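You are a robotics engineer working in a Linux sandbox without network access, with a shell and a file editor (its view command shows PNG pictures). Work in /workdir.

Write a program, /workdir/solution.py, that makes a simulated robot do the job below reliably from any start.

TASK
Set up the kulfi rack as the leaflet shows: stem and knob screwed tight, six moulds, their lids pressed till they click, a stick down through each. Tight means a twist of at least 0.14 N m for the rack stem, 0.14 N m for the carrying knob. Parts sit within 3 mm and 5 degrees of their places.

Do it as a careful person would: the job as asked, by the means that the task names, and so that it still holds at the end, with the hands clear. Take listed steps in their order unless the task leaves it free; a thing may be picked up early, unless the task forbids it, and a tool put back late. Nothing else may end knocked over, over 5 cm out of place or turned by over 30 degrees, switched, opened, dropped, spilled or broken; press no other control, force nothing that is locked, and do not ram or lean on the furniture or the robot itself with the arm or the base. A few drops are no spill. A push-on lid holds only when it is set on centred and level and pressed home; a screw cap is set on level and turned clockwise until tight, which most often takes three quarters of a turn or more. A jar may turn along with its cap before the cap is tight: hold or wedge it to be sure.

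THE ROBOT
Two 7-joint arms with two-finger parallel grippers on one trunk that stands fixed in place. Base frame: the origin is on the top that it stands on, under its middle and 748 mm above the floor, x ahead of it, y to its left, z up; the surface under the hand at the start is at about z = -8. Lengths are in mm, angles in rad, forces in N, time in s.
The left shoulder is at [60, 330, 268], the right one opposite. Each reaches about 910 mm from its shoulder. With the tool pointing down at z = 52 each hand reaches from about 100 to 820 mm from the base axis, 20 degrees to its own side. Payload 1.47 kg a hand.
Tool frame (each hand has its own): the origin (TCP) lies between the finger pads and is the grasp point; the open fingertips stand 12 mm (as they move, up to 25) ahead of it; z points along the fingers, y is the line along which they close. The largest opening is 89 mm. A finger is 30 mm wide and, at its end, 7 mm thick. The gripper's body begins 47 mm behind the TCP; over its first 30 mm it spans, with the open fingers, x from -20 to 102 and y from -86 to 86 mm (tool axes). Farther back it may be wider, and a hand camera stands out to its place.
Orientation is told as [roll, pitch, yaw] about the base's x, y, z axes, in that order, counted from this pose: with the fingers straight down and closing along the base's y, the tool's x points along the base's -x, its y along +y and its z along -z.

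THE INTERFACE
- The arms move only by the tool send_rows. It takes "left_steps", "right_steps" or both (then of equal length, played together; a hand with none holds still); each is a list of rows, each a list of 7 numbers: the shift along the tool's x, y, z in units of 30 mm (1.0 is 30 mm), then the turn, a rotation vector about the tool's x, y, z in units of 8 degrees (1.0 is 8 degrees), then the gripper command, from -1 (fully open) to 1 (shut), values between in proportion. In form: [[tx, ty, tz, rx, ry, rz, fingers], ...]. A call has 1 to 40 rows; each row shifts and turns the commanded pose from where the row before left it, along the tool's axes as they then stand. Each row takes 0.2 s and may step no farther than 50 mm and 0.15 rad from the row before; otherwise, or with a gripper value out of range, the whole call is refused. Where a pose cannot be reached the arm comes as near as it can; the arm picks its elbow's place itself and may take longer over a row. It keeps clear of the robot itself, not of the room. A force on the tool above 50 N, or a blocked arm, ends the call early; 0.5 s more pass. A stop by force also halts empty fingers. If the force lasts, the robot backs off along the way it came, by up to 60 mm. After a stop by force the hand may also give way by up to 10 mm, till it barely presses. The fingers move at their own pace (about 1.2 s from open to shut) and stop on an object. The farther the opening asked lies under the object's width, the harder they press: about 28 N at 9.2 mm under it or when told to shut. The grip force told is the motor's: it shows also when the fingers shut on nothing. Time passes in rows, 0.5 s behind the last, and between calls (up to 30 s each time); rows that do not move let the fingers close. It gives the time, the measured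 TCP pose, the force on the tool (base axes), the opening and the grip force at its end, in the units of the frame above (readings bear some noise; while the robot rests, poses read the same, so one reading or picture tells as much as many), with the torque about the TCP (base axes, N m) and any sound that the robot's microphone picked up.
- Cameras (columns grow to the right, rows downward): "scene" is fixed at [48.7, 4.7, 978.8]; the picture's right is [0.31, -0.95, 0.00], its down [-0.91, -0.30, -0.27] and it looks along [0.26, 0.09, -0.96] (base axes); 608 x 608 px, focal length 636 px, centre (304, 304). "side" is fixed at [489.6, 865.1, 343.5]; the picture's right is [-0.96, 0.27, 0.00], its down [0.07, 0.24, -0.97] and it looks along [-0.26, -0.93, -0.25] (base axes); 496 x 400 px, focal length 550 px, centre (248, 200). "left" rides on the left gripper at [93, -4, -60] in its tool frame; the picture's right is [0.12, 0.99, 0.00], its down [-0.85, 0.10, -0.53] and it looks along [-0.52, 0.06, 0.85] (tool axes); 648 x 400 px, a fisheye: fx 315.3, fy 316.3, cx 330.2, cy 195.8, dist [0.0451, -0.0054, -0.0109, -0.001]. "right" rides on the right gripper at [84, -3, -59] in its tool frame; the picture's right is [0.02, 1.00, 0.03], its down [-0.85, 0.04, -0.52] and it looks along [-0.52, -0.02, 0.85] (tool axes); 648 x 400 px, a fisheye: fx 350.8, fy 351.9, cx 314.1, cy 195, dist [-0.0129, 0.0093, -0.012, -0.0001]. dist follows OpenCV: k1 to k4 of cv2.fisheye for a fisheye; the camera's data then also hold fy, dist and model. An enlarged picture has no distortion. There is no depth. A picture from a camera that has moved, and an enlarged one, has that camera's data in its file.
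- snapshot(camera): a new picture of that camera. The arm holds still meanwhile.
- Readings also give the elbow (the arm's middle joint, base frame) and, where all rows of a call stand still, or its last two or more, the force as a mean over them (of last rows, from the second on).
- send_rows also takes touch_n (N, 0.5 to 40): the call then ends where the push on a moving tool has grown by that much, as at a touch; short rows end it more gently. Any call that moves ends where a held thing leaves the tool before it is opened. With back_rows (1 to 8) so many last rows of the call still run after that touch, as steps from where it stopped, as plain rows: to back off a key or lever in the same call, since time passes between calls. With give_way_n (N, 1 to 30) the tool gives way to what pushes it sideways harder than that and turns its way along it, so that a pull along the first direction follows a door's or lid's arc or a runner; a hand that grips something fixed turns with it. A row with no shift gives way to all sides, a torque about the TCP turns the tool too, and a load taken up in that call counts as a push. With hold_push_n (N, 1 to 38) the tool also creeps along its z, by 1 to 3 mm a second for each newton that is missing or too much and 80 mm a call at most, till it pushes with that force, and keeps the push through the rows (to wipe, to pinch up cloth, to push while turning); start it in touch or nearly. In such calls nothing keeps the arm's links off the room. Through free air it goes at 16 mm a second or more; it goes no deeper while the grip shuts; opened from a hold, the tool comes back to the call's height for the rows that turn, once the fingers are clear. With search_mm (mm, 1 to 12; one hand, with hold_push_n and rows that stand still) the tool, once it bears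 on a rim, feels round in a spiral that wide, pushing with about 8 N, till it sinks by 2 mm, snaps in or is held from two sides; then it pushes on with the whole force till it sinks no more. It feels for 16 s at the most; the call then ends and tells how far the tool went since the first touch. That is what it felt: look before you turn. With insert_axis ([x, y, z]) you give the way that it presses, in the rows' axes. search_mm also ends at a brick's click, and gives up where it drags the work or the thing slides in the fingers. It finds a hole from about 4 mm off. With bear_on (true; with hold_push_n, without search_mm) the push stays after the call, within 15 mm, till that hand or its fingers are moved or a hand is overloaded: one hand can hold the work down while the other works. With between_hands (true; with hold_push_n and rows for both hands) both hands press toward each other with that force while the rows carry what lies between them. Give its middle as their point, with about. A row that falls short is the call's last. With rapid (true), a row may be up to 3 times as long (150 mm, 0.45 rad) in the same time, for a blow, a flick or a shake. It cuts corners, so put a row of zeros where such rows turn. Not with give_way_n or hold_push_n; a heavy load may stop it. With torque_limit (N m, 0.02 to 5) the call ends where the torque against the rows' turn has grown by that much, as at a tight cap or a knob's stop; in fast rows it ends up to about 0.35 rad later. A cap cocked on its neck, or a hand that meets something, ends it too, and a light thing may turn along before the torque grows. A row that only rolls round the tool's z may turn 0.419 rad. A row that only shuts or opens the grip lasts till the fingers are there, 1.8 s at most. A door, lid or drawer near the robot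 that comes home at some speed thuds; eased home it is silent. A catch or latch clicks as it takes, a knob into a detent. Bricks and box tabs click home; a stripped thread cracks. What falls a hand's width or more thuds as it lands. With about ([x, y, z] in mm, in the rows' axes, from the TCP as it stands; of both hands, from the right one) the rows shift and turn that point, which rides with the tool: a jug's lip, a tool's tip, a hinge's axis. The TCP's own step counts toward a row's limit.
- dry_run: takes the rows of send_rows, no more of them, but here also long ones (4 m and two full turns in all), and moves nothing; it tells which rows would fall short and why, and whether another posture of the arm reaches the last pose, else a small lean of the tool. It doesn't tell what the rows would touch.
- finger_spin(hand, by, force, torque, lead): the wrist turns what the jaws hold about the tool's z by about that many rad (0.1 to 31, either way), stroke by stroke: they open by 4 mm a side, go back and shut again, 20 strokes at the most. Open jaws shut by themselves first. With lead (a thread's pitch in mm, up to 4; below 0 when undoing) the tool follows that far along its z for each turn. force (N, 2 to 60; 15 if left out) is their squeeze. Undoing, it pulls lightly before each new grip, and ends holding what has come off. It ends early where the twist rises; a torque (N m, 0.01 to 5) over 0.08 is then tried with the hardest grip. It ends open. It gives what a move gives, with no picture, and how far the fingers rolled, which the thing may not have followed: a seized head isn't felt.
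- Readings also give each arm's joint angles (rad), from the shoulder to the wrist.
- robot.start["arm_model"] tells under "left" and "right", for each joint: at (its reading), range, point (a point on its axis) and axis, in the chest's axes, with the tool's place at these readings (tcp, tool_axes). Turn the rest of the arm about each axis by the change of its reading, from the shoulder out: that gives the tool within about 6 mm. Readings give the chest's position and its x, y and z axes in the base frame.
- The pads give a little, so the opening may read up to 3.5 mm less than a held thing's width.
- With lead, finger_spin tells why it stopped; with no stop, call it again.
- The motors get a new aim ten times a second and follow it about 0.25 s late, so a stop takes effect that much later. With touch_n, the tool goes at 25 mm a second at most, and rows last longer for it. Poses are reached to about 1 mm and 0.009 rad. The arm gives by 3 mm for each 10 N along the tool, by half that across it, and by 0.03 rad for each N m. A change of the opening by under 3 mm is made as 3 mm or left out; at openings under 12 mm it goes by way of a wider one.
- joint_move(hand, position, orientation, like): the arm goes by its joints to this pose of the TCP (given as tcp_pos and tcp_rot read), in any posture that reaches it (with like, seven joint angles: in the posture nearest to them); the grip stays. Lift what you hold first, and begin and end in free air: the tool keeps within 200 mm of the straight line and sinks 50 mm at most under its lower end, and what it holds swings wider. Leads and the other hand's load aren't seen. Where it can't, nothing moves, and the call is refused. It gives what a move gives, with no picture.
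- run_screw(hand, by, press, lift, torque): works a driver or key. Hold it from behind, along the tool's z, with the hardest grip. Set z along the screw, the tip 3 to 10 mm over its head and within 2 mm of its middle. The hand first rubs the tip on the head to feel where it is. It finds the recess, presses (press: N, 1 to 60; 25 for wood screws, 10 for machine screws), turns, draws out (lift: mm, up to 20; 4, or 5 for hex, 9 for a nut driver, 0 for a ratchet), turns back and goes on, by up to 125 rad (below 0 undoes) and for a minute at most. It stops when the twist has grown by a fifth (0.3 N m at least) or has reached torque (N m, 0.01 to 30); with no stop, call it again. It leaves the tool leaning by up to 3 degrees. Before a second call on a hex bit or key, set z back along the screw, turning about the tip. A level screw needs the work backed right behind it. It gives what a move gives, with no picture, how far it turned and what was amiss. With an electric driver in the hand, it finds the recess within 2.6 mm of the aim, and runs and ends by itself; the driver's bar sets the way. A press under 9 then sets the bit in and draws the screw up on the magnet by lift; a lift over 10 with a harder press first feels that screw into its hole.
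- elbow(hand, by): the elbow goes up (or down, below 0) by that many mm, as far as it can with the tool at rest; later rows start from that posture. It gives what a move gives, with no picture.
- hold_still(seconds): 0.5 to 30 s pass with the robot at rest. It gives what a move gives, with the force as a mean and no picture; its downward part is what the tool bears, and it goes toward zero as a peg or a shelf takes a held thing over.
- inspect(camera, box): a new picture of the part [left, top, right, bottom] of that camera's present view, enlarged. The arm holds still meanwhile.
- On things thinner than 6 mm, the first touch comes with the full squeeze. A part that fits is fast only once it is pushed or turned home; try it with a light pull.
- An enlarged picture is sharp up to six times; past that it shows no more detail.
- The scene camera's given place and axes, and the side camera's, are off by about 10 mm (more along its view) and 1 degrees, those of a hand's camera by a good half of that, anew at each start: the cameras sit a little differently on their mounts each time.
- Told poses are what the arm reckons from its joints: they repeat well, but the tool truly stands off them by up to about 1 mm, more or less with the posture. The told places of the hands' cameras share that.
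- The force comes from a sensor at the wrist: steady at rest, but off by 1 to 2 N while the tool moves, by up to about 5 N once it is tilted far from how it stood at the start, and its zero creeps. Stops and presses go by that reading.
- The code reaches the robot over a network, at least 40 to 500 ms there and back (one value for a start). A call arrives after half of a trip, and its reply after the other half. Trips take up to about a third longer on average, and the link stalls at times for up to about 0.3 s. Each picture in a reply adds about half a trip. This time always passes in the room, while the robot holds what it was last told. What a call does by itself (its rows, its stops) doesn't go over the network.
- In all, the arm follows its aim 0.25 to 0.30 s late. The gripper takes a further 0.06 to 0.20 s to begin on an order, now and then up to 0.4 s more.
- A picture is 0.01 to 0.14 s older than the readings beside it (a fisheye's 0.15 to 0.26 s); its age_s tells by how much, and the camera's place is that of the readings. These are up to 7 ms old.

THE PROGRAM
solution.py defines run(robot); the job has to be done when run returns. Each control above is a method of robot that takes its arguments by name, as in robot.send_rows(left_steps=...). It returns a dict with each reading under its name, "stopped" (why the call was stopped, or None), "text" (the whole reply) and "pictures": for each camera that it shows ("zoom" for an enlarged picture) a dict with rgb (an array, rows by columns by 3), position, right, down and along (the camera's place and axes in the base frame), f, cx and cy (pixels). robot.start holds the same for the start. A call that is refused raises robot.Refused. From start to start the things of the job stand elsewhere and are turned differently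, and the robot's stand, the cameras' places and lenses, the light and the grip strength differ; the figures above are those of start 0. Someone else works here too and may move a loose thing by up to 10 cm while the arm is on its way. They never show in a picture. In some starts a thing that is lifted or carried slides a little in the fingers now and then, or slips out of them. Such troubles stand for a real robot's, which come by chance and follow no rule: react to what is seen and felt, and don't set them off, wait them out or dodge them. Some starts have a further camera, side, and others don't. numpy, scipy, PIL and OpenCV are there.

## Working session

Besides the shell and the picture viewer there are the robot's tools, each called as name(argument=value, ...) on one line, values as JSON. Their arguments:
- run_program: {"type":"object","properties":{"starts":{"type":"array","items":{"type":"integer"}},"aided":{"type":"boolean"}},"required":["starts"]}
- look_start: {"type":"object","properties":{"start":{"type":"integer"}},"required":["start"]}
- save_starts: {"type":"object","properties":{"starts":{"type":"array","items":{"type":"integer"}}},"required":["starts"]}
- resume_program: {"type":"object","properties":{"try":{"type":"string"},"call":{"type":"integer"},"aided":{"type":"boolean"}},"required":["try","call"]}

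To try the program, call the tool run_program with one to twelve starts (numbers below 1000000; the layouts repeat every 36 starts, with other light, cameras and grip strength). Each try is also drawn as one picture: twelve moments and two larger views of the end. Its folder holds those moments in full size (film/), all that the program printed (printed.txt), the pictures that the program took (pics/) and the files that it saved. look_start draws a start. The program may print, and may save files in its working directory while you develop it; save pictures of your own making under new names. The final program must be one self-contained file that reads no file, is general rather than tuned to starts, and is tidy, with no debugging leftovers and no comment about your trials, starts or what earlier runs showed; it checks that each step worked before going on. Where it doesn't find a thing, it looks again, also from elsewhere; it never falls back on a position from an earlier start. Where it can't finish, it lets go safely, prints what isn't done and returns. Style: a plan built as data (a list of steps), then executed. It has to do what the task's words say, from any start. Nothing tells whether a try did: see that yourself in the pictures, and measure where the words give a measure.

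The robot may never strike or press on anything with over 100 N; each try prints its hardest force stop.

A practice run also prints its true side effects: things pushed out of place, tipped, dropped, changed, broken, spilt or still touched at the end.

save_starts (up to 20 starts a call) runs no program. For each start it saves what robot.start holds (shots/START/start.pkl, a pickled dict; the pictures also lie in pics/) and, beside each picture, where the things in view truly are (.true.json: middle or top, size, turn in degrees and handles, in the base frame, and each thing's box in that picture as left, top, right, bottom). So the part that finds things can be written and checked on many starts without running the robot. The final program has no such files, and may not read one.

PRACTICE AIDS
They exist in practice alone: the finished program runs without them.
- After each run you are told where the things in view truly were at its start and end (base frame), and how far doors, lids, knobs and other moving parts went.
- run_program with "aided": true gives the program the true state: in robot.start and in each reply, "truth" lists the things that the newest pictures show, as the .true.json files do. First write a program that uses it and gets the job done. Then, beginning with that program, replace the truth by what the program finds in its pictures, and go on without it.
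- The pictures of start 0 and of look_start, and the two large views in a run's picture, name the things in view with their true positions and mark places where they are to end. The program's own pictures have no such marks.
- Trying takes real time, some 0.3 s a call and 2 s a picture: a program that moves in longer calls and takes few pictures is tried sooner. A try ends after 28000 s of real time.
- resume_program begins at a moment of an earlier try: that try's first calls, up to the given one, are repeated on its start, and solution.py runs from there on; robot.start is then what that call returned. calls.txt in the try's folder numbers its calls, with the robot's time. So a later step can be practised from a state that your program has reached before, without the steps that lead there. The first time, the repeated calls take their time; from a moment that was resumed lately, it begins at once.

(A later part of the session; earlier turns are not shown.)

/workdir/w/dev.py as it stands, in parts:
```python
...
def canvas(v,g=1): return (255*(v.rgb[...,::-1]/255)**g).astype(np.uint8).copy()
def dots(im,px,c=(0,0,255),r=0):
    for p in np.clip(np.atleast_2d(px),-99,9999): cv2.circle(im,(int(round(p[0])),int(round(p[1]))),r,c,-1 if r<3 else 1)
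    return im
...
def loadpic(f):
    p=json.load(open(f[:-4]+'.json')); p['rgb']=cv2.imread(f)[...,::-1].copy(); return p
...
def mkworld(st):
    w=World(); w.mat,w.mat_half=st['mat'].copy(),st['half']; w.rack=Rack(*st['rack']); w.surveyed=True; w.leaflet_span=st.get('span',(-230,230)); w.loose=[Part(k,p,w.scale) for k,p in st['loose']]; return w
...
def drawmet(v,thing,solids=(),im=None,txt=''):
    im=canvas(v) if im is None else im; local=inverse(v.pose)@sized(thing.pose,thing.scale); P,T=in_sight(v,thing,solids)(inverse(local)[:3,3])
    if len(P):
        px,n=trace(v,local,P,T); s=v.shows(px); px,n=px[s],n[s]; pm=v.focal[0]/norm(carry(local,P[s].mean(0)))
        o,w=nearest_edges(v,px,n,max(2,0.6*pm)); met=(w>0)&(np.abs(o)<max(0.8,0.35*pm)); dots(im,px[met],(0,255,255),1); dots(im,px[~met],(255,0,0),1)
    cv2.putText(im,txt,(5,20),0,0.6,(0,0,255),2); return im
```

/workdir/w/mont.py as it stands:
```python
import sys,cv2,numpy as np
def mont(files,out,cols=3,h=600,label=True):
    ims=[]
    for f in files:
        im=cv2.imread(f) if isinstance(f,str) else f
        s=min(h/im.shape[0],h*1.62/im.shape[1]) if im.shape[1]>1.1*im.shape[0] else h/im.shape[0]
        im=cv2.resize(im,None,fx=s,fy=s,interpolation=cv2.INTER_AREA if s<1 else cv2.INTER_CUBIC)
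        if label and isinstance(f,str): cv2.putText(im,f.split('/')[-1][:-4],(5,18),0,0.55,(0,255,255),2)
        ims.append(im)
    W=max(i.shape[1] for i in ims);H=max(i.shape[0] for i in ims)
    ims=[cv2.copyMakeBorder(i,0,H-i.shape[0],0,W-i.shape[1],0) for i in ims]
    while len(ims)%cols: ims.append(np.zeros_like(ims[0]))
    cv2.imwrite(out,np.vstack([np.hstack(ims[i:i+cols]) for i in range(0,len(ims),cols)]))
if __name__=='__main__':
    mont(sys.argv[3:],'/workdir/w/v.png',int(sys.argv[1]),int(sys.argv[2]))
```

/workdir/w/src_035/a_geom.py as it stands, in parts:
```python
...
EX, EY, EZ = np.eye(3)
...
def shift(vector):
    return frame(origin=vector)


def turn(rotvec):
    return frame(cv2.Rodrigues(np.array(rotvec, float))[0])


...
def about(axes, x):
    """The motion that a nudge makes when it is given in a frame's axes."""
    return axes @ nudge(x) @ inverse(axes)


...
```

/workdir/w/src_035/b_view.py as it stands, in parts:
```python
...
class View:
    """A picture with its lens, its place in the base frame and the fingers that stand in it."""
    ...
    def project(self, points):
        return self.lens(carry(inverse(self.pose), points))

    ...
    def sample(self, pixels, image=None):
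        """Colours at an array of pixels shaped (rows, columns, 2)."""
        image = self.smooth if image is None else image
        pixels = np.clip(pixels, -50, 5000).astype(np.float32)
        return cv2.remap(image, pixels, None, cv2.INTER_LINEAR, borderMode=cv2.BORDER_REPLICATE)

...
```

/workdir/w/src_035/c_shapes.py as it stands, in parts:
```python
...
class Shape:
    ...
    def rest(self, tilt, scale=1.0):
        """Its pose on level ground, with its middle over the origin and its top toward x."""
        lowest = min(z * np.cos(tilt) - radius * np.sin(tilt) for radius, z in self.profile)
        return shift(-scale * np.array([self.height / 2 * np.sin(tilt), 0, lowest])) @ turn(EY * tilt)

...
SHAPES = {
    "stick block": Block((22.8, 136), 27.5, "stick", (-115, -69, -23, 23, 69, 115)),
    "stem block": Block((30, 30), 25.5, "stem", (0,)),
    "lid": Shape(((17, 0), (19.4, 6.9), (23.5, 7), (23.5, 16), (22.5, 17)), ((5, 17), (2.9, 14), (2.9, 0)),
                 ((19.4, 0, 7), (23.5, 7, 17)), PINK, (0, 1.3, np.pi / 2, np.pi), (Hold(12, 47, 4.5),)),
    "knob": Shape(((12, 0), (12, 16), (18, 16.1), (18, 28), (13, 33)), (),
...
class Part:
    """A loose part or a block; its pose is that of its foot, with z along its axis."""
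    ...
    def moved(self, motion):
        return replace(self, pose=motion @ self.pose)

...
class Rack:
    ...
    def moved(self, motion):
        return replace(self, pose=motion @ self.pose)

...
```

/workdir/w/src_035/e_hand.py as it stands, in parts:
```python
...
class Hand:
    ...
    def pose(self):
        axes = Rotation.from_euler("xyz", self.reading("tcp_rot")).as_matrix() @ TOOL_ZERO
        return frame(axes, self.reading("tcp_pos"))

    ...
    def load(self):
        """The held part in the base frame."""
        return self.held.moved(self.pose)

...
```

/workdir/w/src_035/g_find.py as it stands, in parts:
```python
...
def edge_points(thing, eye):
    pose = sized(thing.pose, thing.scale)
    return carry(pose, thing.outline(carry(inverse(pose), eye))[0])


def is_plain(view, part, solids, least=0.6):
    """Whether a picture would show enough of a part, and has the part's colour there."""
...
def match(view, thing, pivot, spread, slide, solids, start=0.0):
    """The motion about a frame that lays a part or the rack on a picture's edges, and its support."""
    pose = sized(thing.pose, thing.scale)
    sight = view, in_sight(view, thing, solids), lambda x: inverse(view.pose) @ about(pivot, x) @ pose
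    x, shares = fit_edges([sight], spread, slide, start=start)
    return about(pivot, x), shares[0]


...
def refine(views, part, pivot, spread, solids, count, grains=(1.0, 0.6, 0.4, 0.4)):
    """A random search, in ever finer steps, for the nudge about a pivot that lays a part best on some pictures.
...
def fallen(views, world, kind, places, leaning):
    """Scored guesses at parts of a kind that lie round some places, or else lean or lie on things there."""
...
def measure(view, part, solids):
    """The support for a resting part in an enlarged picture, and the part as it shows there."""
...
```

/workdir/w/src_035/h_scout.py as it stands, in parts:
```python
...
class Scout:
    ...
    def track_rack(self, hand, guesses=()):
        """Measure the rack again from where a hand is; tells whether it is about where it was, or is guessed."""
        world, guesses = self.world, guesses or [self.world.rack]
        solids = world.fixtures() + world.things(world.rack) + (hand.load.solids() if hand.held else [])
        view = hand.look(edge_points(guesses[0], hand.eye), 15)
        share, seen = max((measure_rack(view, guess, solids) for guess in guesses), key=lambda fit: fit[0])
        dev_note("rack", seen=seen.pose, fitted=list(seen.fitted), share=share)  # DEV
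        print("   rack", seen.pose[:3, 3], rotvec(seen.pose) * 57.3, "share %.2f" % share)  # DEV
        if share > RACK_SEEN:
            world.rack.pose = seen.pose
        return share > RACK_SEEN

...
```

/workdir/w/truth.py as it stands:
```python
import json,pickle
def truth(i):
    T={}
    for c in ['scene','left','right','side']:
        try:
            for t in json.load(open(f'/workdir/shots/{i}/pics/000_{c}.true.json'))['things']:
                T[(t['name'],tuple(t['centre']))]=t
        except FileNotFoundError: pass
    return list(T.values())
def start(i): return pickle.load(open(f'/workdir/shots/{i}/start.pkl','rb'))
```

```bash
cd /workdir; grep -v '^\s*$' runs/036_start105182/printed.txt | cut -c1-160 | head -190
```

```text
== [find the mat] call 1 sim 0 real 2 cpu 1
== [clear the left hand from the view] call 2 sim 4 real 4 cpu 2
== [clear the right hand from the view] call 4 sim 8 real 6 cpu 2
[0.8 0.8 0.9 0.9] [323.1  47.8  -1.3] [-0.1 -0.  26.3] 0.9416 [7.4 3.1 4. ] [ 0.1  0.2 -0. ]
== [measure the rack with the left hand] call 20 sim 37 real 36 cpu 14
[0.8 0.8 0.8 0.9] [324.   47.    0.4] [-0.2 -0.  26.2] 0.9399 [-1.7  2.8 -8.1] [ 0.3 -0.2 -0.1]
== [measure the rack with the right hand] call 37 sim 69 real 64 cpu 22
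survey [461.2 -41.9  20.4] None right ['stick block', 'stem block', 'lid', 'knob', 'mould', 'stem', 'stick']
   examine stem block [492.1 -96.8  11.6] tilt 0.0 moved [ 0.5 -0.2 -0.7] share 0.80 True
   examine lid [404.3 -74.6   5.9] tilt 7.0 moved [ 0.2 -0.4 -2.4] share 0.84 True
survey [ 433.5 -219.8   20.4] None right ['stick block', 'lid', 'knob', 'mould', 'stick']
   examine lid [ 437.  -207.9    8.3] tilt 5.1 moved [-0.  -0.5 -0.2] share 0.84 True
survey [ 265.5 -193.6   20.4] None right ['stick block', 'lid', 'knob', 'mould', 'stick']
   examine lid [ 216.6 -180.     8.2] tilt 6.2 moved [ 0.4  0.  -0.3] share 0.83 True
   examine lid [ 149.3 -237.1    4.4] tilt 16.4 moved [0.4 0.7 3.9] share 0.80 True
   examine mould [147.1 -90.1  31.6] tilt 3.2 moved [ 0.9 -0.8  1.7] share 0.33 False
survey [ 107.4 -169.    20.4] None left ['stick block', 'lid', 'knob', 'mould', 'stick']
   examine lid [129.6 -67.1  -0.2] tilt 0.1 moved [-0.1  0.2 -0.2] share 0.75 True
survey [135.1   8.9  20.4] None left ['stick block', 'lid', 'knob', 'mould', 'stick']
survey [293.2 -15.7  20.4] None left ['stick block', 'lid', 'knob', 'mould', 'stick']
survey [488.9 136.   20.4] None left ['stick block', 'lid', 'knob', 'mould', 'stick']
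   examine stick block [534.5 134.3  12.2] tilt 0.1 moved [ 0.4  0.3 -0.8] share 0.52 False
   examine stick block [541.6 193.1  12.4] tilt 0.0 moved [ 0.4  0.2 -0.9] share 0.46 False
   examine knob [429.9 109.8  14.6] tilt 0.9 moved [ 0.2  0.4 -0.8] share 0.97 True
   examine mould [420.9 212.2  37.2] tilt 0.1 moved [ 0.2  0.6 -1.3] share 0.95 True
survey [320.9 162.1  20.4] None left ['stick block', 'lid', 'mould', 'stick']
   examine lid [188.7 162.8  -0.6] tilt 0.1 moved [ 0.  -0.  -0.6] share 0.73 True
survey [516.6 313.8  20.4] None left ['stick block', 'mould', 'stick']
   examine mould [469.6 343.   36.7] tilt 0.2 moved [ 0.   0.4 -1.4] share 0.84 True
survey [348.6 340.   20.4] None left ['stick block', 'mould', 'stick']
   examine mould [346.8 260.9  37.1] tilt 0.2 moved [-0.2  0.8 -0.3] share 0.95 True
survey [190.5 364.6  20.4] None left ['stick block', 'mould', 'stick']
survey [162.8 186.8  20.4] None left ['stick block', 'mould', 'stick']
   fallen mould False [219.5 357.8   9.4] [-1.   0.   0.1] score 0.19 True
   examine mould [220.  357.8   7.9] tilt 85.9 moved [ 0.4  0.2 -2.9] share 0.89 True
   fallen mould False [118.6  91.1  27.2] [-0.  0.  1.] score 0.16 True
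   examine mould [118.6  91.4  28.8] tilt 0.8 moved [-0.   0.3  1.5] share 0.75 True
   fallen mould False [208.3 291.7  11.6] [-1.   0.2  0.1] score 0.13 True
   examine mould [209.4 292.8  11.9] tilt 84.4 moved [ 1.   1.6 -1.1] share 0.21 False
   examine mould [210.3 298.3   8.7] tilt 85.0 moved [ 0.1  0.2 -1.3] share 0.80 True
   fallen mould False [138.4 304.6  12. ] [ 1.  -0.1  0.1] score 0.11 True
   fallen mould False [  -8.7 -297.9   10.1] [ 0.1 -1.   0.1] score 0.10 True
   fallen mould False [ 189.2 -324.6   11.6] [-1.   0.1  0.1] score 0.10 True
   fallen mould False [ 127.1 -299.2   11. ] [-0.1 -1.   0.1] score 0.09 True
   fallen mould False [232.7 312.4  22.3] [0.1 1.  0. ] score 0.09 True
   fallen stick False [506.5  69.7   4.4] [0.1 1.  0. ] score 0.10 True
   examine stick [501.6  71.9   4.5] tilt 88.2 moved [-4.4  2.1  0.2] share 0.29 False
   examine stick [501.6  72.1   4.8] tilt 88.8 moved [-0.  -0.2  0. ] share 0.29 False
   examine stick [501.6  71.9   4.5] tilt 88.2 moved [-4.4  2.1  0.2] share 0.29 False
   fallen stick False [555.  -24.7  -7.3] [ 0.6 -0.8  0. ] score 0.09 False
   fallen stick False [537.6 198.9   6.5] [-0.1 -1.  -0. ] score 0.08 True
  #117 REFUSED joint_move it found no way there; nothing moved
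  #118 REFUSED joint_move it found no way there; nothing moved
  #119 REFUSED joint_move it found no way there; nothing moved
survey [ 30.6 246.9  20.4] None left ['stick block', 'stick']
survey [-11.4  -9.7  20.4] None left ['stick block', 'stick']
survey [ 119.5 -385.8   20.4] None left ['stick block', 'stick']
survey [ 356.4 -424.5   20.4] None left ['stick block', 'stick']
survey [ 591.3 -351.5   20.4] None right ['stick block', 'stick']
survey [710.8 378.8  20.4] None left ['stick block', 'stick']
survey [511.4 522.9  20.4] None left ['stick block', 'stick']
survey [274.6 561.6  20.4] None left ['stick block', 'stick']
   fallen stick False [612.1 662.9  -6.6] [-1.   0.2  0. ] score 0.10 True
   examine stick [612.1 662.9  -6.6] tilt 89.7 moved [0. 0. 0.] share 0.02 False
   examine stick [612.1 662.9  -6.6] tilt 89.7 moved [0. 0. 0.] share 0.02 False
   examine stick [612.1 662.9  -6.6] tilt 89.7 moved [0. 0. 0.] share 0.02 False
   fallen stick False [-44.7 146.6  -5.9] [-0.2 -1.   0. ] score 0.09 True
   examine stick [-44.9 146.6  -5.9] tilt 89.8 moved [-0.6  0.1 -0. ] share 0.11 False
   examine stick [-45.6 142.2  -6.4] tilt 89.5 moved [ 0.1 -0.1  0. ] share 0.15 False
   examine stick [-44.9 146.6  -5.9] tilt 89.8 moved [-0.6  0.1 -0. ] share 0.11 False
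   fallen stick False [ -86.1 -110.7   -5.7] [-0.2 -1.   0. ] score 0.07 False
survey [461.2 -41.9  20.4] None right ['stick block', 'stick']
survey [ 433.5 -219.8   20.4] None right ['stick block', 'stick']
survey [ 265.5 -193.6   20.4] None right ['stick block', 'stick']
survey [ 107.4 -169.    20.4] None left ['stick block', 'stick']
survey [135.1   8.9  20.4] None left ['stick block', 'stick']
survey [293.2 -15.7  20.4] None left ['stick block', 'stick']
survey [488.9 136.   20.4] None left ['stick block', 'stick']
   examine stick block [533.7 133.8  13. ] tilt 0.6 moved [ 0.7 -0.3 -0.3] share 0.80 True
== [find the parts] call 205 sim 440 real 549 cpu 298
== [leave nothing in the hands] call 205 sim 440 real 549 cpu 298
== [take the hands clear] call 206 sim 449 real 553 cpu 298
The kulfi rack is set up.
```

```bash
cd /workdir/runs/035_start105182; python - <<'E'
import glob,json,numpy as np
np.set_printoptions(suppress=True,precision=0)
for f in sorted(glob.glob('pics/*.json'),key=lambda f:int(f.split('/')[1].split('_')[0])):
    n=int(f.split('/')[1].split('_')[0])
    if n<420: continue
    d=json.load(open(f)); p=np.array(d['position']); a=np.array(d['along']); print(f[5:-5],p,'->',p+a*(15-p[2])/a[2],d['f'])
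E
sed -n 480,547p calls.txt | awk '{printf "%s %s %s | ", $1,$2,$4}'
```

```text
423_zoom [189. -55. 211.] -> [344. 114.  15.] 1268.9
432_zoom [323. 268. 114.] -> [211. 286.  15.] 1008.7
446_right [399. 308. 339.] -> [367. 301.  15.] 352.2
452_left [528. 312. 311.] -> [366. 311.  15.] 340.4
455_left [358. 467. 312.] -> [358. 305.  15.] 340.4
458_left [202. 296. 311.] -> [365. 296.  15.] 340.4
461_left [373. 141. 311.] -> [373. 302.  15.] 340.4
464_zoom [364. 272. 279.] -> [370. 298.  15.] 1356.8
469_zoom [322. 358. 207.] -> [392. 236.  15.] 1110.6
478_zoom [ 306. -131.  209.] -> [314.  92.  15.] 459.9
481_zoom [ 306. -131.  184.] -> [313.  63.  15.] 832.6
487_zoom [ 305. -132.  209.] -> [312.  93.  15.] 1299.6
492_zoom [305. 353.  80.] -> [129. 350.  15.] 603.0
506_left [342. 296. 351.] -> [337. 329.  15.] 340.4
509_left [491. 338. 311.] -> [330. 338.  15.] 340.4
512_left [349. 492. 311.] -> [321. 332.  15.] 340.4
515_left [184. 406. 311.] -> [324. 324.  15.] 340.4
518_left [336. 168. 312.] -> [336. 329.  15.] 340.4
522_zoom [326. 307. 280.] -> [333. 333.  15.] 1345.5
525_left [366. 298. 351.] -> [368. 332.  15.] 340.4
528_left [183. 328. 352.] -> [206. 353.  15.] 340.4
531_left [319. 123. 351.] -> [336. 152.  15.] 340.4
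534_left [556. 284. 352.] -> [535. 310.  15.] 340.4
537_left [140. 163. 352.] -> [173. 175.  15.] 340.4
540_left [511.  94. 351.] -> [507. 129.  15.] 340.4
543_left [302. -57. 352.] -> [311. -24.  15.] 340.4
546_left [120. -24. 352.] -> [147.  -3.  15.] 340.4
549_left [475. -84. 352.] -> [477. -50.  15.] 340.4
552_left [ 253. -231.  352.] -> [ 276. -206.   15.] 340.4
570_left [  79. -180.  352.] -> [ 113. -180.   15.] 340.4
576_left [ 440. -263.  352.] -> [ 447. -230.   15.] 340.4
579_zoom [301. 318. 281.] -> [326. 330.  15.] 1346.7
584_zoom [ 177. -355.  272.] -> [ 187. -331.   15.] 1335.6
599_left [145.  63. 272.] -> [ 38. 250.  15.] 340.4
605_left [ 181. -113.  273.] -> [-8. -3. 15.] 340.4
611_left [ 304. -271.  273.] -> [ 116. -378.   15.] 340.4
614_left [ 381. -453.  351.] -> [ 365. -422.   15.] 340.4
623_right [ 607. -382.  339.] -> [ 590. -354.   15.] 352.2
627_left [745. 392. 352.] -> [712. 388.  15.] 340.4
630_left [549. 517. 352.] -> [518. 530.  15.] 340.4
633_left [289. 526. 352.] -> [283. 560.  15.] 340.4
652_zoom [-209. -289.  199.] -> [-108. -167.   15.] 1420.6
480 983.7 snapshot | 481 986.8 joint_move | 482 988.0 hold_still | 483 988.1 snapshot | 484 991.4 joint_move | 485 992.5 hold_still | 486 992.6 snapshot | 487 995.4 joint_move | 488 996.5 hold_still | 489 996.6 snapshot | 490 999.3 joint_move | 491 1000.4 hold_still | 492 1000.5 snapshot | 493 1003.5 joint_move | 494 1004.6 hold_still | 495 1004.7 snapshot | 496 1007.5 joint_move | 497 1008.6 hold_still | 498 1008.7 snapshot | 499 1011.9 joint_move | 500 1013.0 hold_still | 501 1013.1 snapshot | 502 1015.0 joint_move | 503 1016.2 hold_still | 504 1016.3 snapshot | 505 1019.9 send_rows | 506 1021.0 joint_move | 507 1022.3 joint_move | 508 1023.9 send_rows | 509 1025.2 joint_move | 510 1027.0 joint_move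 | 511 1028.4 joint_move | 512 1030.5 joint_move | 513 1032.8 joint_move | 514 1033.9 hold_still | 515 1034.0 snapshot | 516 1036.7 send_rows | 517 1037.8 joint_move | 518 1039.6 joint_move | 519 1040.6 send_rows | 520 1041.7 hold_still | 521 1041.8 snapshot | 522 1074.3 joint_move | 523 1075.4 hold_still | 524 1075.5 inspect | 525 1077.9 send_rows | 526 1080.6 joint_move | 527 1081.7 hold_still | 528 1081.8 inspect | 529 1085.3 send_rows | 530 1087.0 joint_move | 531 1088.5 joint_move | 532 1090.0 joint_move | 533 1091.2 joint_move | 534 1092.3 joint_move | 535 1094.1 send_rows | 536 1095.7 joint_move | 537 1099.1 joint_move | 538 1100.6 send_rows | 539 1101.7 hold_still | 540 1101.8 snapshot | 541 1104.1 send_rows | 542 1106.0 joint_move | 543 1107.0 joint_move | 544 1108.7 send_rows | 545 1109.8 hold_still | 546 1109.9 snapshot | 547 1112.1 send_rows | 
```

```bash
cd /workdir/runs/035_start105182/pics; python - <<'E'
import cv2,numpy as np
ims=[cv2.resize(cv2.imread(f'{n}_zoom.png'),(500,500)) for n in (464,522,579)]
cv2.imwrite('/workdir/w/m6.png',np.hstack(ims))
E
cat /workdir/w/tw.py /workdir/w/dev.py | head -70
```

```text
from fake import *
def truth_world(i):
    robot=Fake(i); link=Link(robot); hands=[Hand(link,n) for n in HANDS]
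    scene=View(robot.start['pictures']['scene'])
    w=World(); w.mat,w.mat_half=find_mat(scene); T=truth(i)
    r=[t for t in T if t['name']=='mould rack'][0]; s=r['size'][0]/180
    stem=[t for t in T if t['name']=='rack stem']; sticks=[t for t in T if t['name']=='bamboo stick']
    z=(stem+sticks)[0]['foot_top_z'][0]-4*s
    rough=find_rack(scene,np.array(r['centre']),40)
    w.rack=Rack(shift((*r['centre'][:2],z))@turn(EZ*np.radians(r['yaw'])),s)
    if rough is not None:
        d=w.rack.pose[:3,3]-rough.pose[:3,3]
        if norm(d[:2])<50: w.mat=shift(d)@w.mat
    w.mat[2,3]=z; w.surveyed=True
    if stem: w.add(Part('stem block',shift((*stem[0]['centre'][:2],z))@frame(w.mat[:3,:3]),s))
    if len(sticks)==6:
        P=np.array(sorted([t['centre'] for t in sticks],key=lambda c:c[1])); d=P[-1]-P[0]
        w.add(Part('stick block',shift((*P.mean(0)[:2],z))@turn(EZ*(np.arctan2(d[1],d[0])-np.pi/2)),s))
    else:
        for t in sticks: w.add(Part('stick',shift((*t['centre'][:2],z+4*s)),s))
    for k in ('mould','lid','knob'):
        for t in T:
            if t['name']==NAMES[k] and t['tilt']<30: w.add(Part(k,shift((*t['centre'][:2],t['centre'][2]-SHAPES[k].height*s/2)),s))
    p=Pilot(hands,w)
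    for h in hands: p.choose_parking(h)
    return w,p,hands
FD=frame(np.diag([1.,-1,-1]))
def grasp(part,lean,dx=0):
    sh=part.shape
    return shift(EZ*sh.grip_height*part.scale)@turn(EY*lean)@FD@shift((dx,0,-(fingertip(sh.grip_width*part.scale)-sh.grip_depth)))
def approach(p,hand,part,grip,rise,spare):
    wd=part.shape.grip_width*part.scale
    return p.station(hand,part.pose@SPINS@grip,rise,hand.balls(wd,wd+spare),p.world.things(part))
import glob,pickle,sys
from mont import mont
from truth import truth,start
exec(compile(''.join(open(f).read() for f in sorted(glob.glob('/workdir/src/*.py'))),'/workdir/w/_all.py','exec'))
open('/workdir/w/_all.py','w').write(''.join(open(f).read() for f in sorted(glob.glob('/workdir/src/*.py'))))
np.set_printoptions(suppress=True,precision=2,linewidth=170)
def canvas(v,g=1): return (255*(v.rgb[...,::-1]/255)**g).astype(np.uint8).copy()
def dots(im,px,c=(0,0,255),r=0):
    for p in np.clip(np.atleast_2d(px),-99,9999): cv2.circle(im,(int(round(p[0])),int(round(p[1]))),r,c,-1 if r<3 else 1)
    return im
import json
def loadpic(f):
    p=json.load(open(f[:-4]+'.json')); p['rgb']=cv2.imread(f)[...,::-1].copy(); return p
def loadrun(name):
    """pictures of a run with the readings before them; states"""
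    d=glob.glob('/workdir/runs/%s'%name)[0]; log,states=pickle.load(open(d+'/log.pkl','rb'))
    files=[f for f in sorted(glob.glob(d+'/pics/*.png'),key=lambda f:int(f.split('/')[-1].split('_')[0])) if not f.split('/')[-1].startswith('000')]
    files=files[max(0,len(files)-sum(n in('snapshot','inspect') and not isinstance(o,str) for n,k,o in log)):]
    out=[]; last=None
    for n,(name,k,o) in enumerate(log):
        if isinstance(o,str): continue
        if 'left_tcp_pos' in o: last=o
        if name in('snapshot','inspect'):
            out.append(dict(call=n+1,camera=k['camera'],zoom=name=='inspect',file=files[len(out)] if len(out)<len(files) else None,meta=list(o['pictures'].values())[0],readings=last,truth=o.get('truth'),notes=o.get('notes',[])))
    return out,states,log
class FH:
    def __init__(s,r,name): s.link=type('L',(),dict(readings=r)); s.name=name
    reading=Hand.reading; pose=Hand.pose; width=Hand.width; fingers=Hand.fingers
def toview(p,st):
    pic=dict(p['meta'],rgb=cv2.imread(p['file'])[...,::-1].copy())
    if p['camera'] not in HANDS: return View(pic)
    return View(pic,st['hands'][HANDS.index(p['camera'])]['correction'],FH(p['readings'],p['camera']).fingers())
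def draw(im,v,outline,pose,c=(0,0,255)):
    pts,_=outline(carry(inverse(pose),v.eye)); return dots(im,v.project(carry(pose,pts)),c)
NAMES={'mould':'kulfi mould','lid':'mould lid','knob':'carrying knob','stem':'rack stem','stick':'bamboo stick','stem block':'rack stem','stick block':'bamboo stick'}
def mkworld(st):
    w=World(); w.mat,w.mat_half=st['mat'].copy(),st['half']; w.rack=Rack(*st['rack']); w.surveyed=True; w.leaflet_span=st.get('span',(-230,230)); w.loose=[Part(k,p,w.scale) for k,p in st['loose']]; return w
```

View /workdir/w/m6.png

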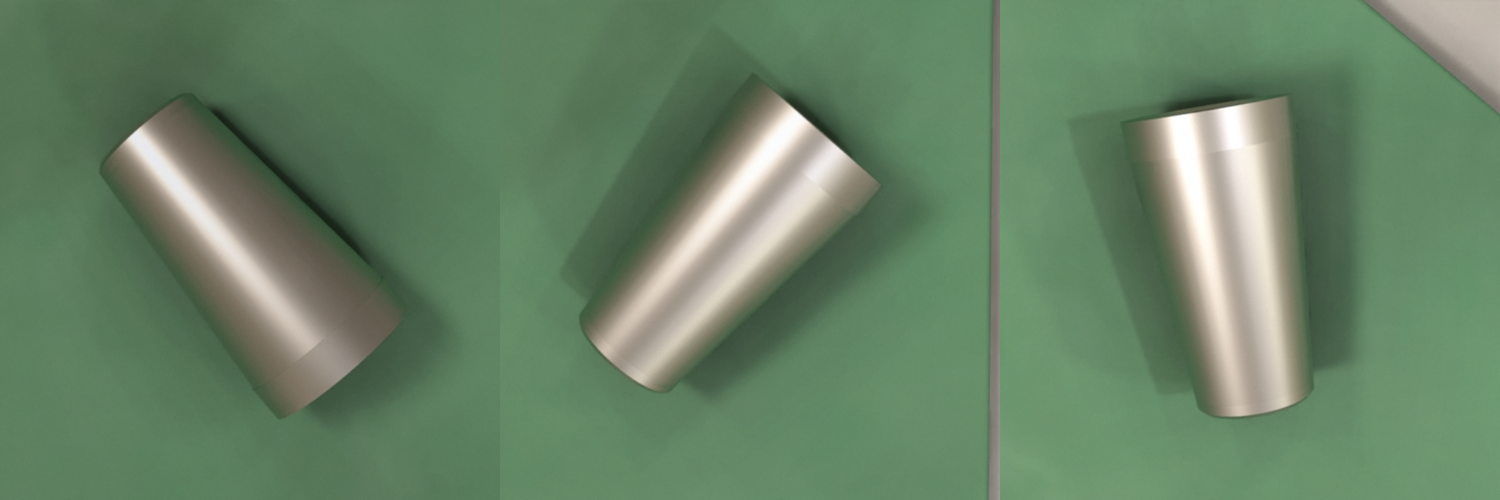

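```bash
cd /workdir/w; export OMP_NUM_THREADS=1; cat > t67.py <<'E'
from t56 import *
import inspect
L,S=pickle.load(open('/workdir/runs/036_start105182/log.pkl','rb')); st=S[-1]; w=mkworld(st)
w.loose=[p for p in w.loose if p.kind not in('mould','stem','knob')]
D='/workdir/runs/035_start105182/pics/'
V=lambda n,c: View(loadpic(D+'%d_%s.png'%(n,c)),st['hands'][0]['correction'])
def hue(view,part):
    pixels=view.project(edge_points(part,view.eye)); inner=0.65*pixels+0.35*pixels.mean(0)
    r,g,b=np.log(view.sample(inner[None])[0]+2).T
    return np.median([(r+b)/2-g,r-b],axis=1)
ims=[]
for ns,zs in (((452,455,458,461),(464,)),((506,509,512,515,518),(522,579))):
    views=[V(n,'left') for n in ns]
    f=fallen(views,w,'mould',[np.array([340,320,20.])],False)
    print([(round(s,2),p.middle,p.pose[:3,2]) for s,p in f[:3]])
    for z in zs:
        view=V(z,'zoom'); g=f[0][1]
        sh,seen=measure(view,g,[]); print(z,'share %.2f'%sh,seen.middle,np.degrees(seen.tilt),hue(view,seen),is_plain(view,seen,[],0.1))
        pivot=shift(g.middle); _,x=refine([view],g,pivot,(9,9,1,0.02,0.02,0.08),[],2500,(1.5,1.0,0.6,0.4,0.4)); p=g.moved(about(pivot,x))
        sh2,s2=measure(view,p,[]); print(z,'share %.2f'%sh2,s2.middle,hue(view,s2),is_plain(view,s2,[],0.1))
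        im=canvas(view); dots(im,view.project(edge_points(seen,view.eye)),(0,0,255),1); dots(im,view.project(edge_points(s2,view.eye)),(255,0,0),1); ims.append(cv2.resize(im,(640,640)))
cv2.imwrite('m6.png',np.hstack(ims))
E
python t67.py
```

```text
[(np.float64(0.26), array([220.93, 358.22,   9.67]), array([-1.  ,  0.02,  0.09])), (np.float64(0.24), array([361.47, 302.84,  17.71]), array([-0.51,  0.86,  0.07])), (np.float64(0.23), array([361.79, 302.36,  17.21]), array([-0.51,  0.86,  0.05]))]
464 share 0.02 [220.93 358.22   9.67] 84.56676886007646 [-0.3  -0.03] False
464 share 0.02 [220.93 358.22   9.67] [-0.3  -0.03] False
[(np.float64(0.11), array([324.96, 337.52,  17.83]), array([-0.76, -0.65,  0.  ])), (np.float64(0.07), array([318.42, 370.55,  20.3 ]), array([ 0.61, -0.79,  0.1 ])), (np.float64(0.05), array([215.88, 179.04,  19.09]), array([-0.23, -0.97,  0.05]))]
522 share 0.42 [323.12 339.74  18.08] 89.82232489191358 [-0.03  0.11] True
522 share 0.48 [323.17 339.87  17.81] [-0.03  0.11] True
579 share 0.20 [324.06 337.93  17.61] 89.48463381815422 [-0.02  0.05] True
579 share 0.32 [336.06 325.07  19.36] [-0.02  0.08] True
```

View /workdir/w/m6.png

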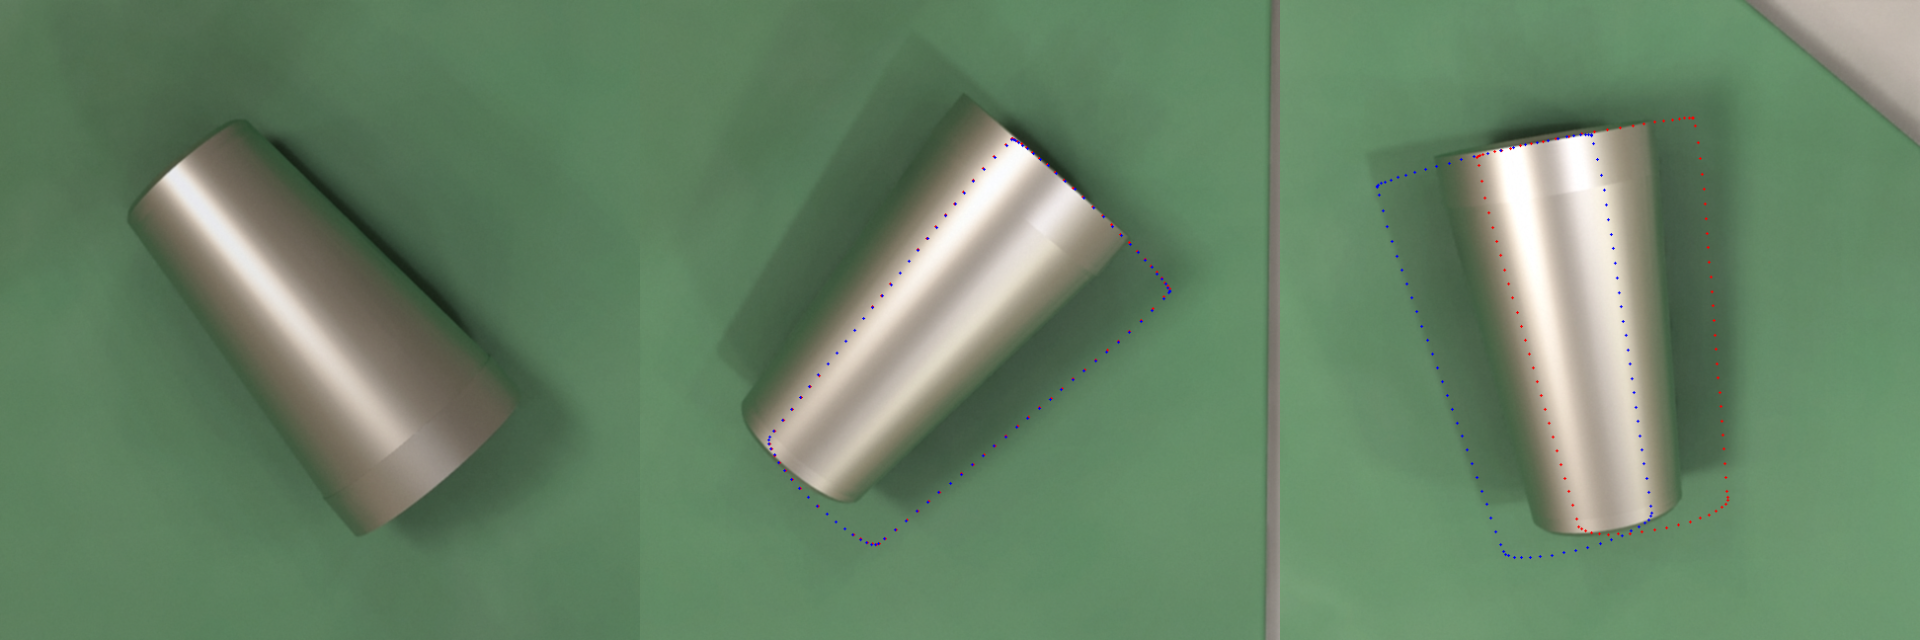

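```bash
cd /workdir/w; grep -l lyingmoulds *.py; for f in $(grep -l lyingmoulds *.py); do echo "--- $f"; cat $f; done | head -90; ls ../runs | cut -c1-3 | uniq -c | tr '\n' ' '; du -sh ../runs; df -h /workdir | tail -1
```

```text
t59.py
t60.py
--- t59.py
from dev import *
ims=[]; rec=[]
for run in [d.split('/')[-1] for d in sorted(glob.glob('/workdir/runs/02[4578]*'))]:
  last=None
  for p,k,st in noted(run,'examine'):
    w=mkworld(st); part=Part(k['part'][0],k['seen'],w.scale)
    if part.lying and part.kind=='mould' and p['n']!=last:
        last=p['n']; v=toview(p,st); rec.append((run,p,k,st))
        if k['share']<0.6: ims.append(cv2.resize(drawmet(v,part,txt='%d %s %.2f'%(len(rec)-1,run[9:],k['share'])),(300,300),interpolation=cv2.INTER_AREA))
print(len(rec),len(ims)); pickle.dump(rec,open('lyingmoulds.pkl','wb'))
ims=ims[:30]; ims+=[ims[0]*0]*(-len(ims)%6)
cv2.imwrite('o.png',np.vstack([np.hstack(ims[i:i+6]) for i in range(0,len(ims),6)]))
--- t60.py
from dev import *
rec=pickle.load(open('lyingmoulds.pkl','rb'))
def P(r): return Part('mould',r[2]['seen'],r[3]['rack'][1])
def G(r): return Part('mould',r[2]['part'][1],r[3]['rack'][1])
def true(r): return any(q[0]==r[0] and q[2]['share']>0.49 and norm(P(q).top-G(r).top)<6 and norm(P(q).middle-G(r).middle)<6 for q in rec)
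if __name__=='__main__':
  for i,r in enumerate(rec):
    if not true(r): continue
    run,p,k,st=r; v=toview(p,st); part=P(r); local=inverse(v.pose)@sized(part.pose,part.scale); pts,T=in_sight(v,part,())(inverse(local)[:3,3])
    px,n=trace(v,local,pts,T); pm=v.focal[0]/norm(carry(local,pts.mean(0))); n*=np.sign(np.sum(n*(px-px.mean(0)),1))[:,None]
    o,wt=nearest_edges(v,px,n,1.5*pm); side=np.cross(inverse(local)[:3,3],EZ)
    grp={'foot':pts[:,2]<0.1,'top':pts[:,2]>79.9,'A':(pts[:,2]>0.1)&(pts[:,2]<79.9)&(pts@side>0),'B':(pts[:,2]>0.1)&(pts[:,2]<79.9)&(pts@side<0)}
    print(i,run[9:],'%.2f'%k['share'],'pm %.1f'%pm,'dz %.1f'%(part.middle[2]-mkworld(st).ground(part.middle)-19.9*part.scale),' '.join('%s %.1f/%.0f%%/pk%.0f'%(g,np.median(o[m&(wt>0)])/pm if (m&(wt>0)).any() else 9,100*(wt[m]>0).mean() if m.any() else 0,np.median(4*wt[m]/(1-wt[m])) if m.any() else 0) for g,m in grp.items()))
      1 003       1 004       1 005       1 006       1 007       1 008       1 009       1 010       1 011       1 012       1 013       1 014       4 016      12 017       1 018      12 019      12 020      12 021       6 022       4 023      12 024      12 025       1 026      12 027       1 028       1 029      12 030      12 031       1 032       1 033       1 034      12 035       1 036 9.5G	../runs
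/dev/vda        252G   12G   70G  14% /
```

```bash
cd /workdir/w; export OMP_NUM_THREADS=1; sed -n '/^def noted/,$p' dev.py; cat > t68.py <<'E'
from dev import *
L,S=pickle.load(open('/workdir/runs/036_start105182/log.pkl','rb')); st=S[-1]; w=mkworld(st)
D='/workdir/runs/035_start105182/pics/'
V=lambda n,c='zoom': View(loadpic(D+'%d_%s.png'%(n,c)),st['hands'][0]['correction'])
def lying(x,y,yaw): return Part('mould',shift((x,y,w.mat[2,3]-1.2))@turn(EZ*yaw)@SHAPES['mould'].rest(1.485,w.scale),w.scale)
if __name__=='__main__':
  ims=[];E=[]
  for z,g in ((464,lying(361.5,302.8,np.arctan2(.86,-.51))),(522,lying(329.5,331.5,np.radians(-142))),(579,lying(329.5,331.5,np.radians(-142)))):
    v=V(z); m,sh=match(v,g,shift(g.middle),(2,2,1.5,.02,.02,.05),0,[]); s1=g.moved(m); sh2,s2=measure(v,g,[])
    print(z,'%.2f %.2f'%(sh,sh2),s1.middle,s2.middle)
    ims.append(cv2.resize(drawmet(v,s1,txt=''),(640,640)))
    t=np.log(v.smooth+2)@np.float32([.5,-1,.5]); E.append(cv2.resize(cv2.cvtColor(np.clip(200+400*t,0,255).astype(np.uint8),cv2.COLOR_GRAY2BGR),(640,640)))
  cv2.imwrite('m6.png',np.vstack([np.hstack(ims),np.hstack(E)]))
E
python t68.py
```

```text
def noted(run,tag):
    P,S,L=loadrun(run); ref=np.cumsum([isinstance(l[2],str) for l in L])
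    for p in P:
        p['n']=p['call']-ref[p['call']-1]
        for t,k in p['notes']:
            if t==tag: yield p,k,dict(state_before(S,p['n']),hands=S[-1]['hands'])
def drawmet(v,thing,solids=(),im=None,txt=''):
    im=canvas(v) if im is None else im; local=inverse(v.pose)@sized(thing.pose,thing.scale); P,T=in_sight(v,thing,solids)(inverse(local)[:3,3])
    if len(P):
        px,n=trace(v,local,P,T); s=v.shows(px); px,n=px[s],n[s]; pm=v.focal[0]/norm(carry(local,P[s].mean(0)))
        o,w=nearest_edges(v,px,n,max(2,0.6*pm)); met=(w>0)&(np.abs(o)<max(0.8,0.35*pm)); dots(im,px[met],(0,255,255),1); dots(im,px[~met],(255,0,0),1)
    cv2.putText(im,txt,(5,20),0,0.6,(0,0,255),2); return im
464 0.89 0.89 [361.2  303.14  17.05] [361.2  303.14  17.05]
522 0.63 0.63 [328.58 330.29  16.14] [328.58 330.29  16.14]
579 0.61 0.77 [328.79 330.8   16.54] [328.34 330.52  16.6 ]
```

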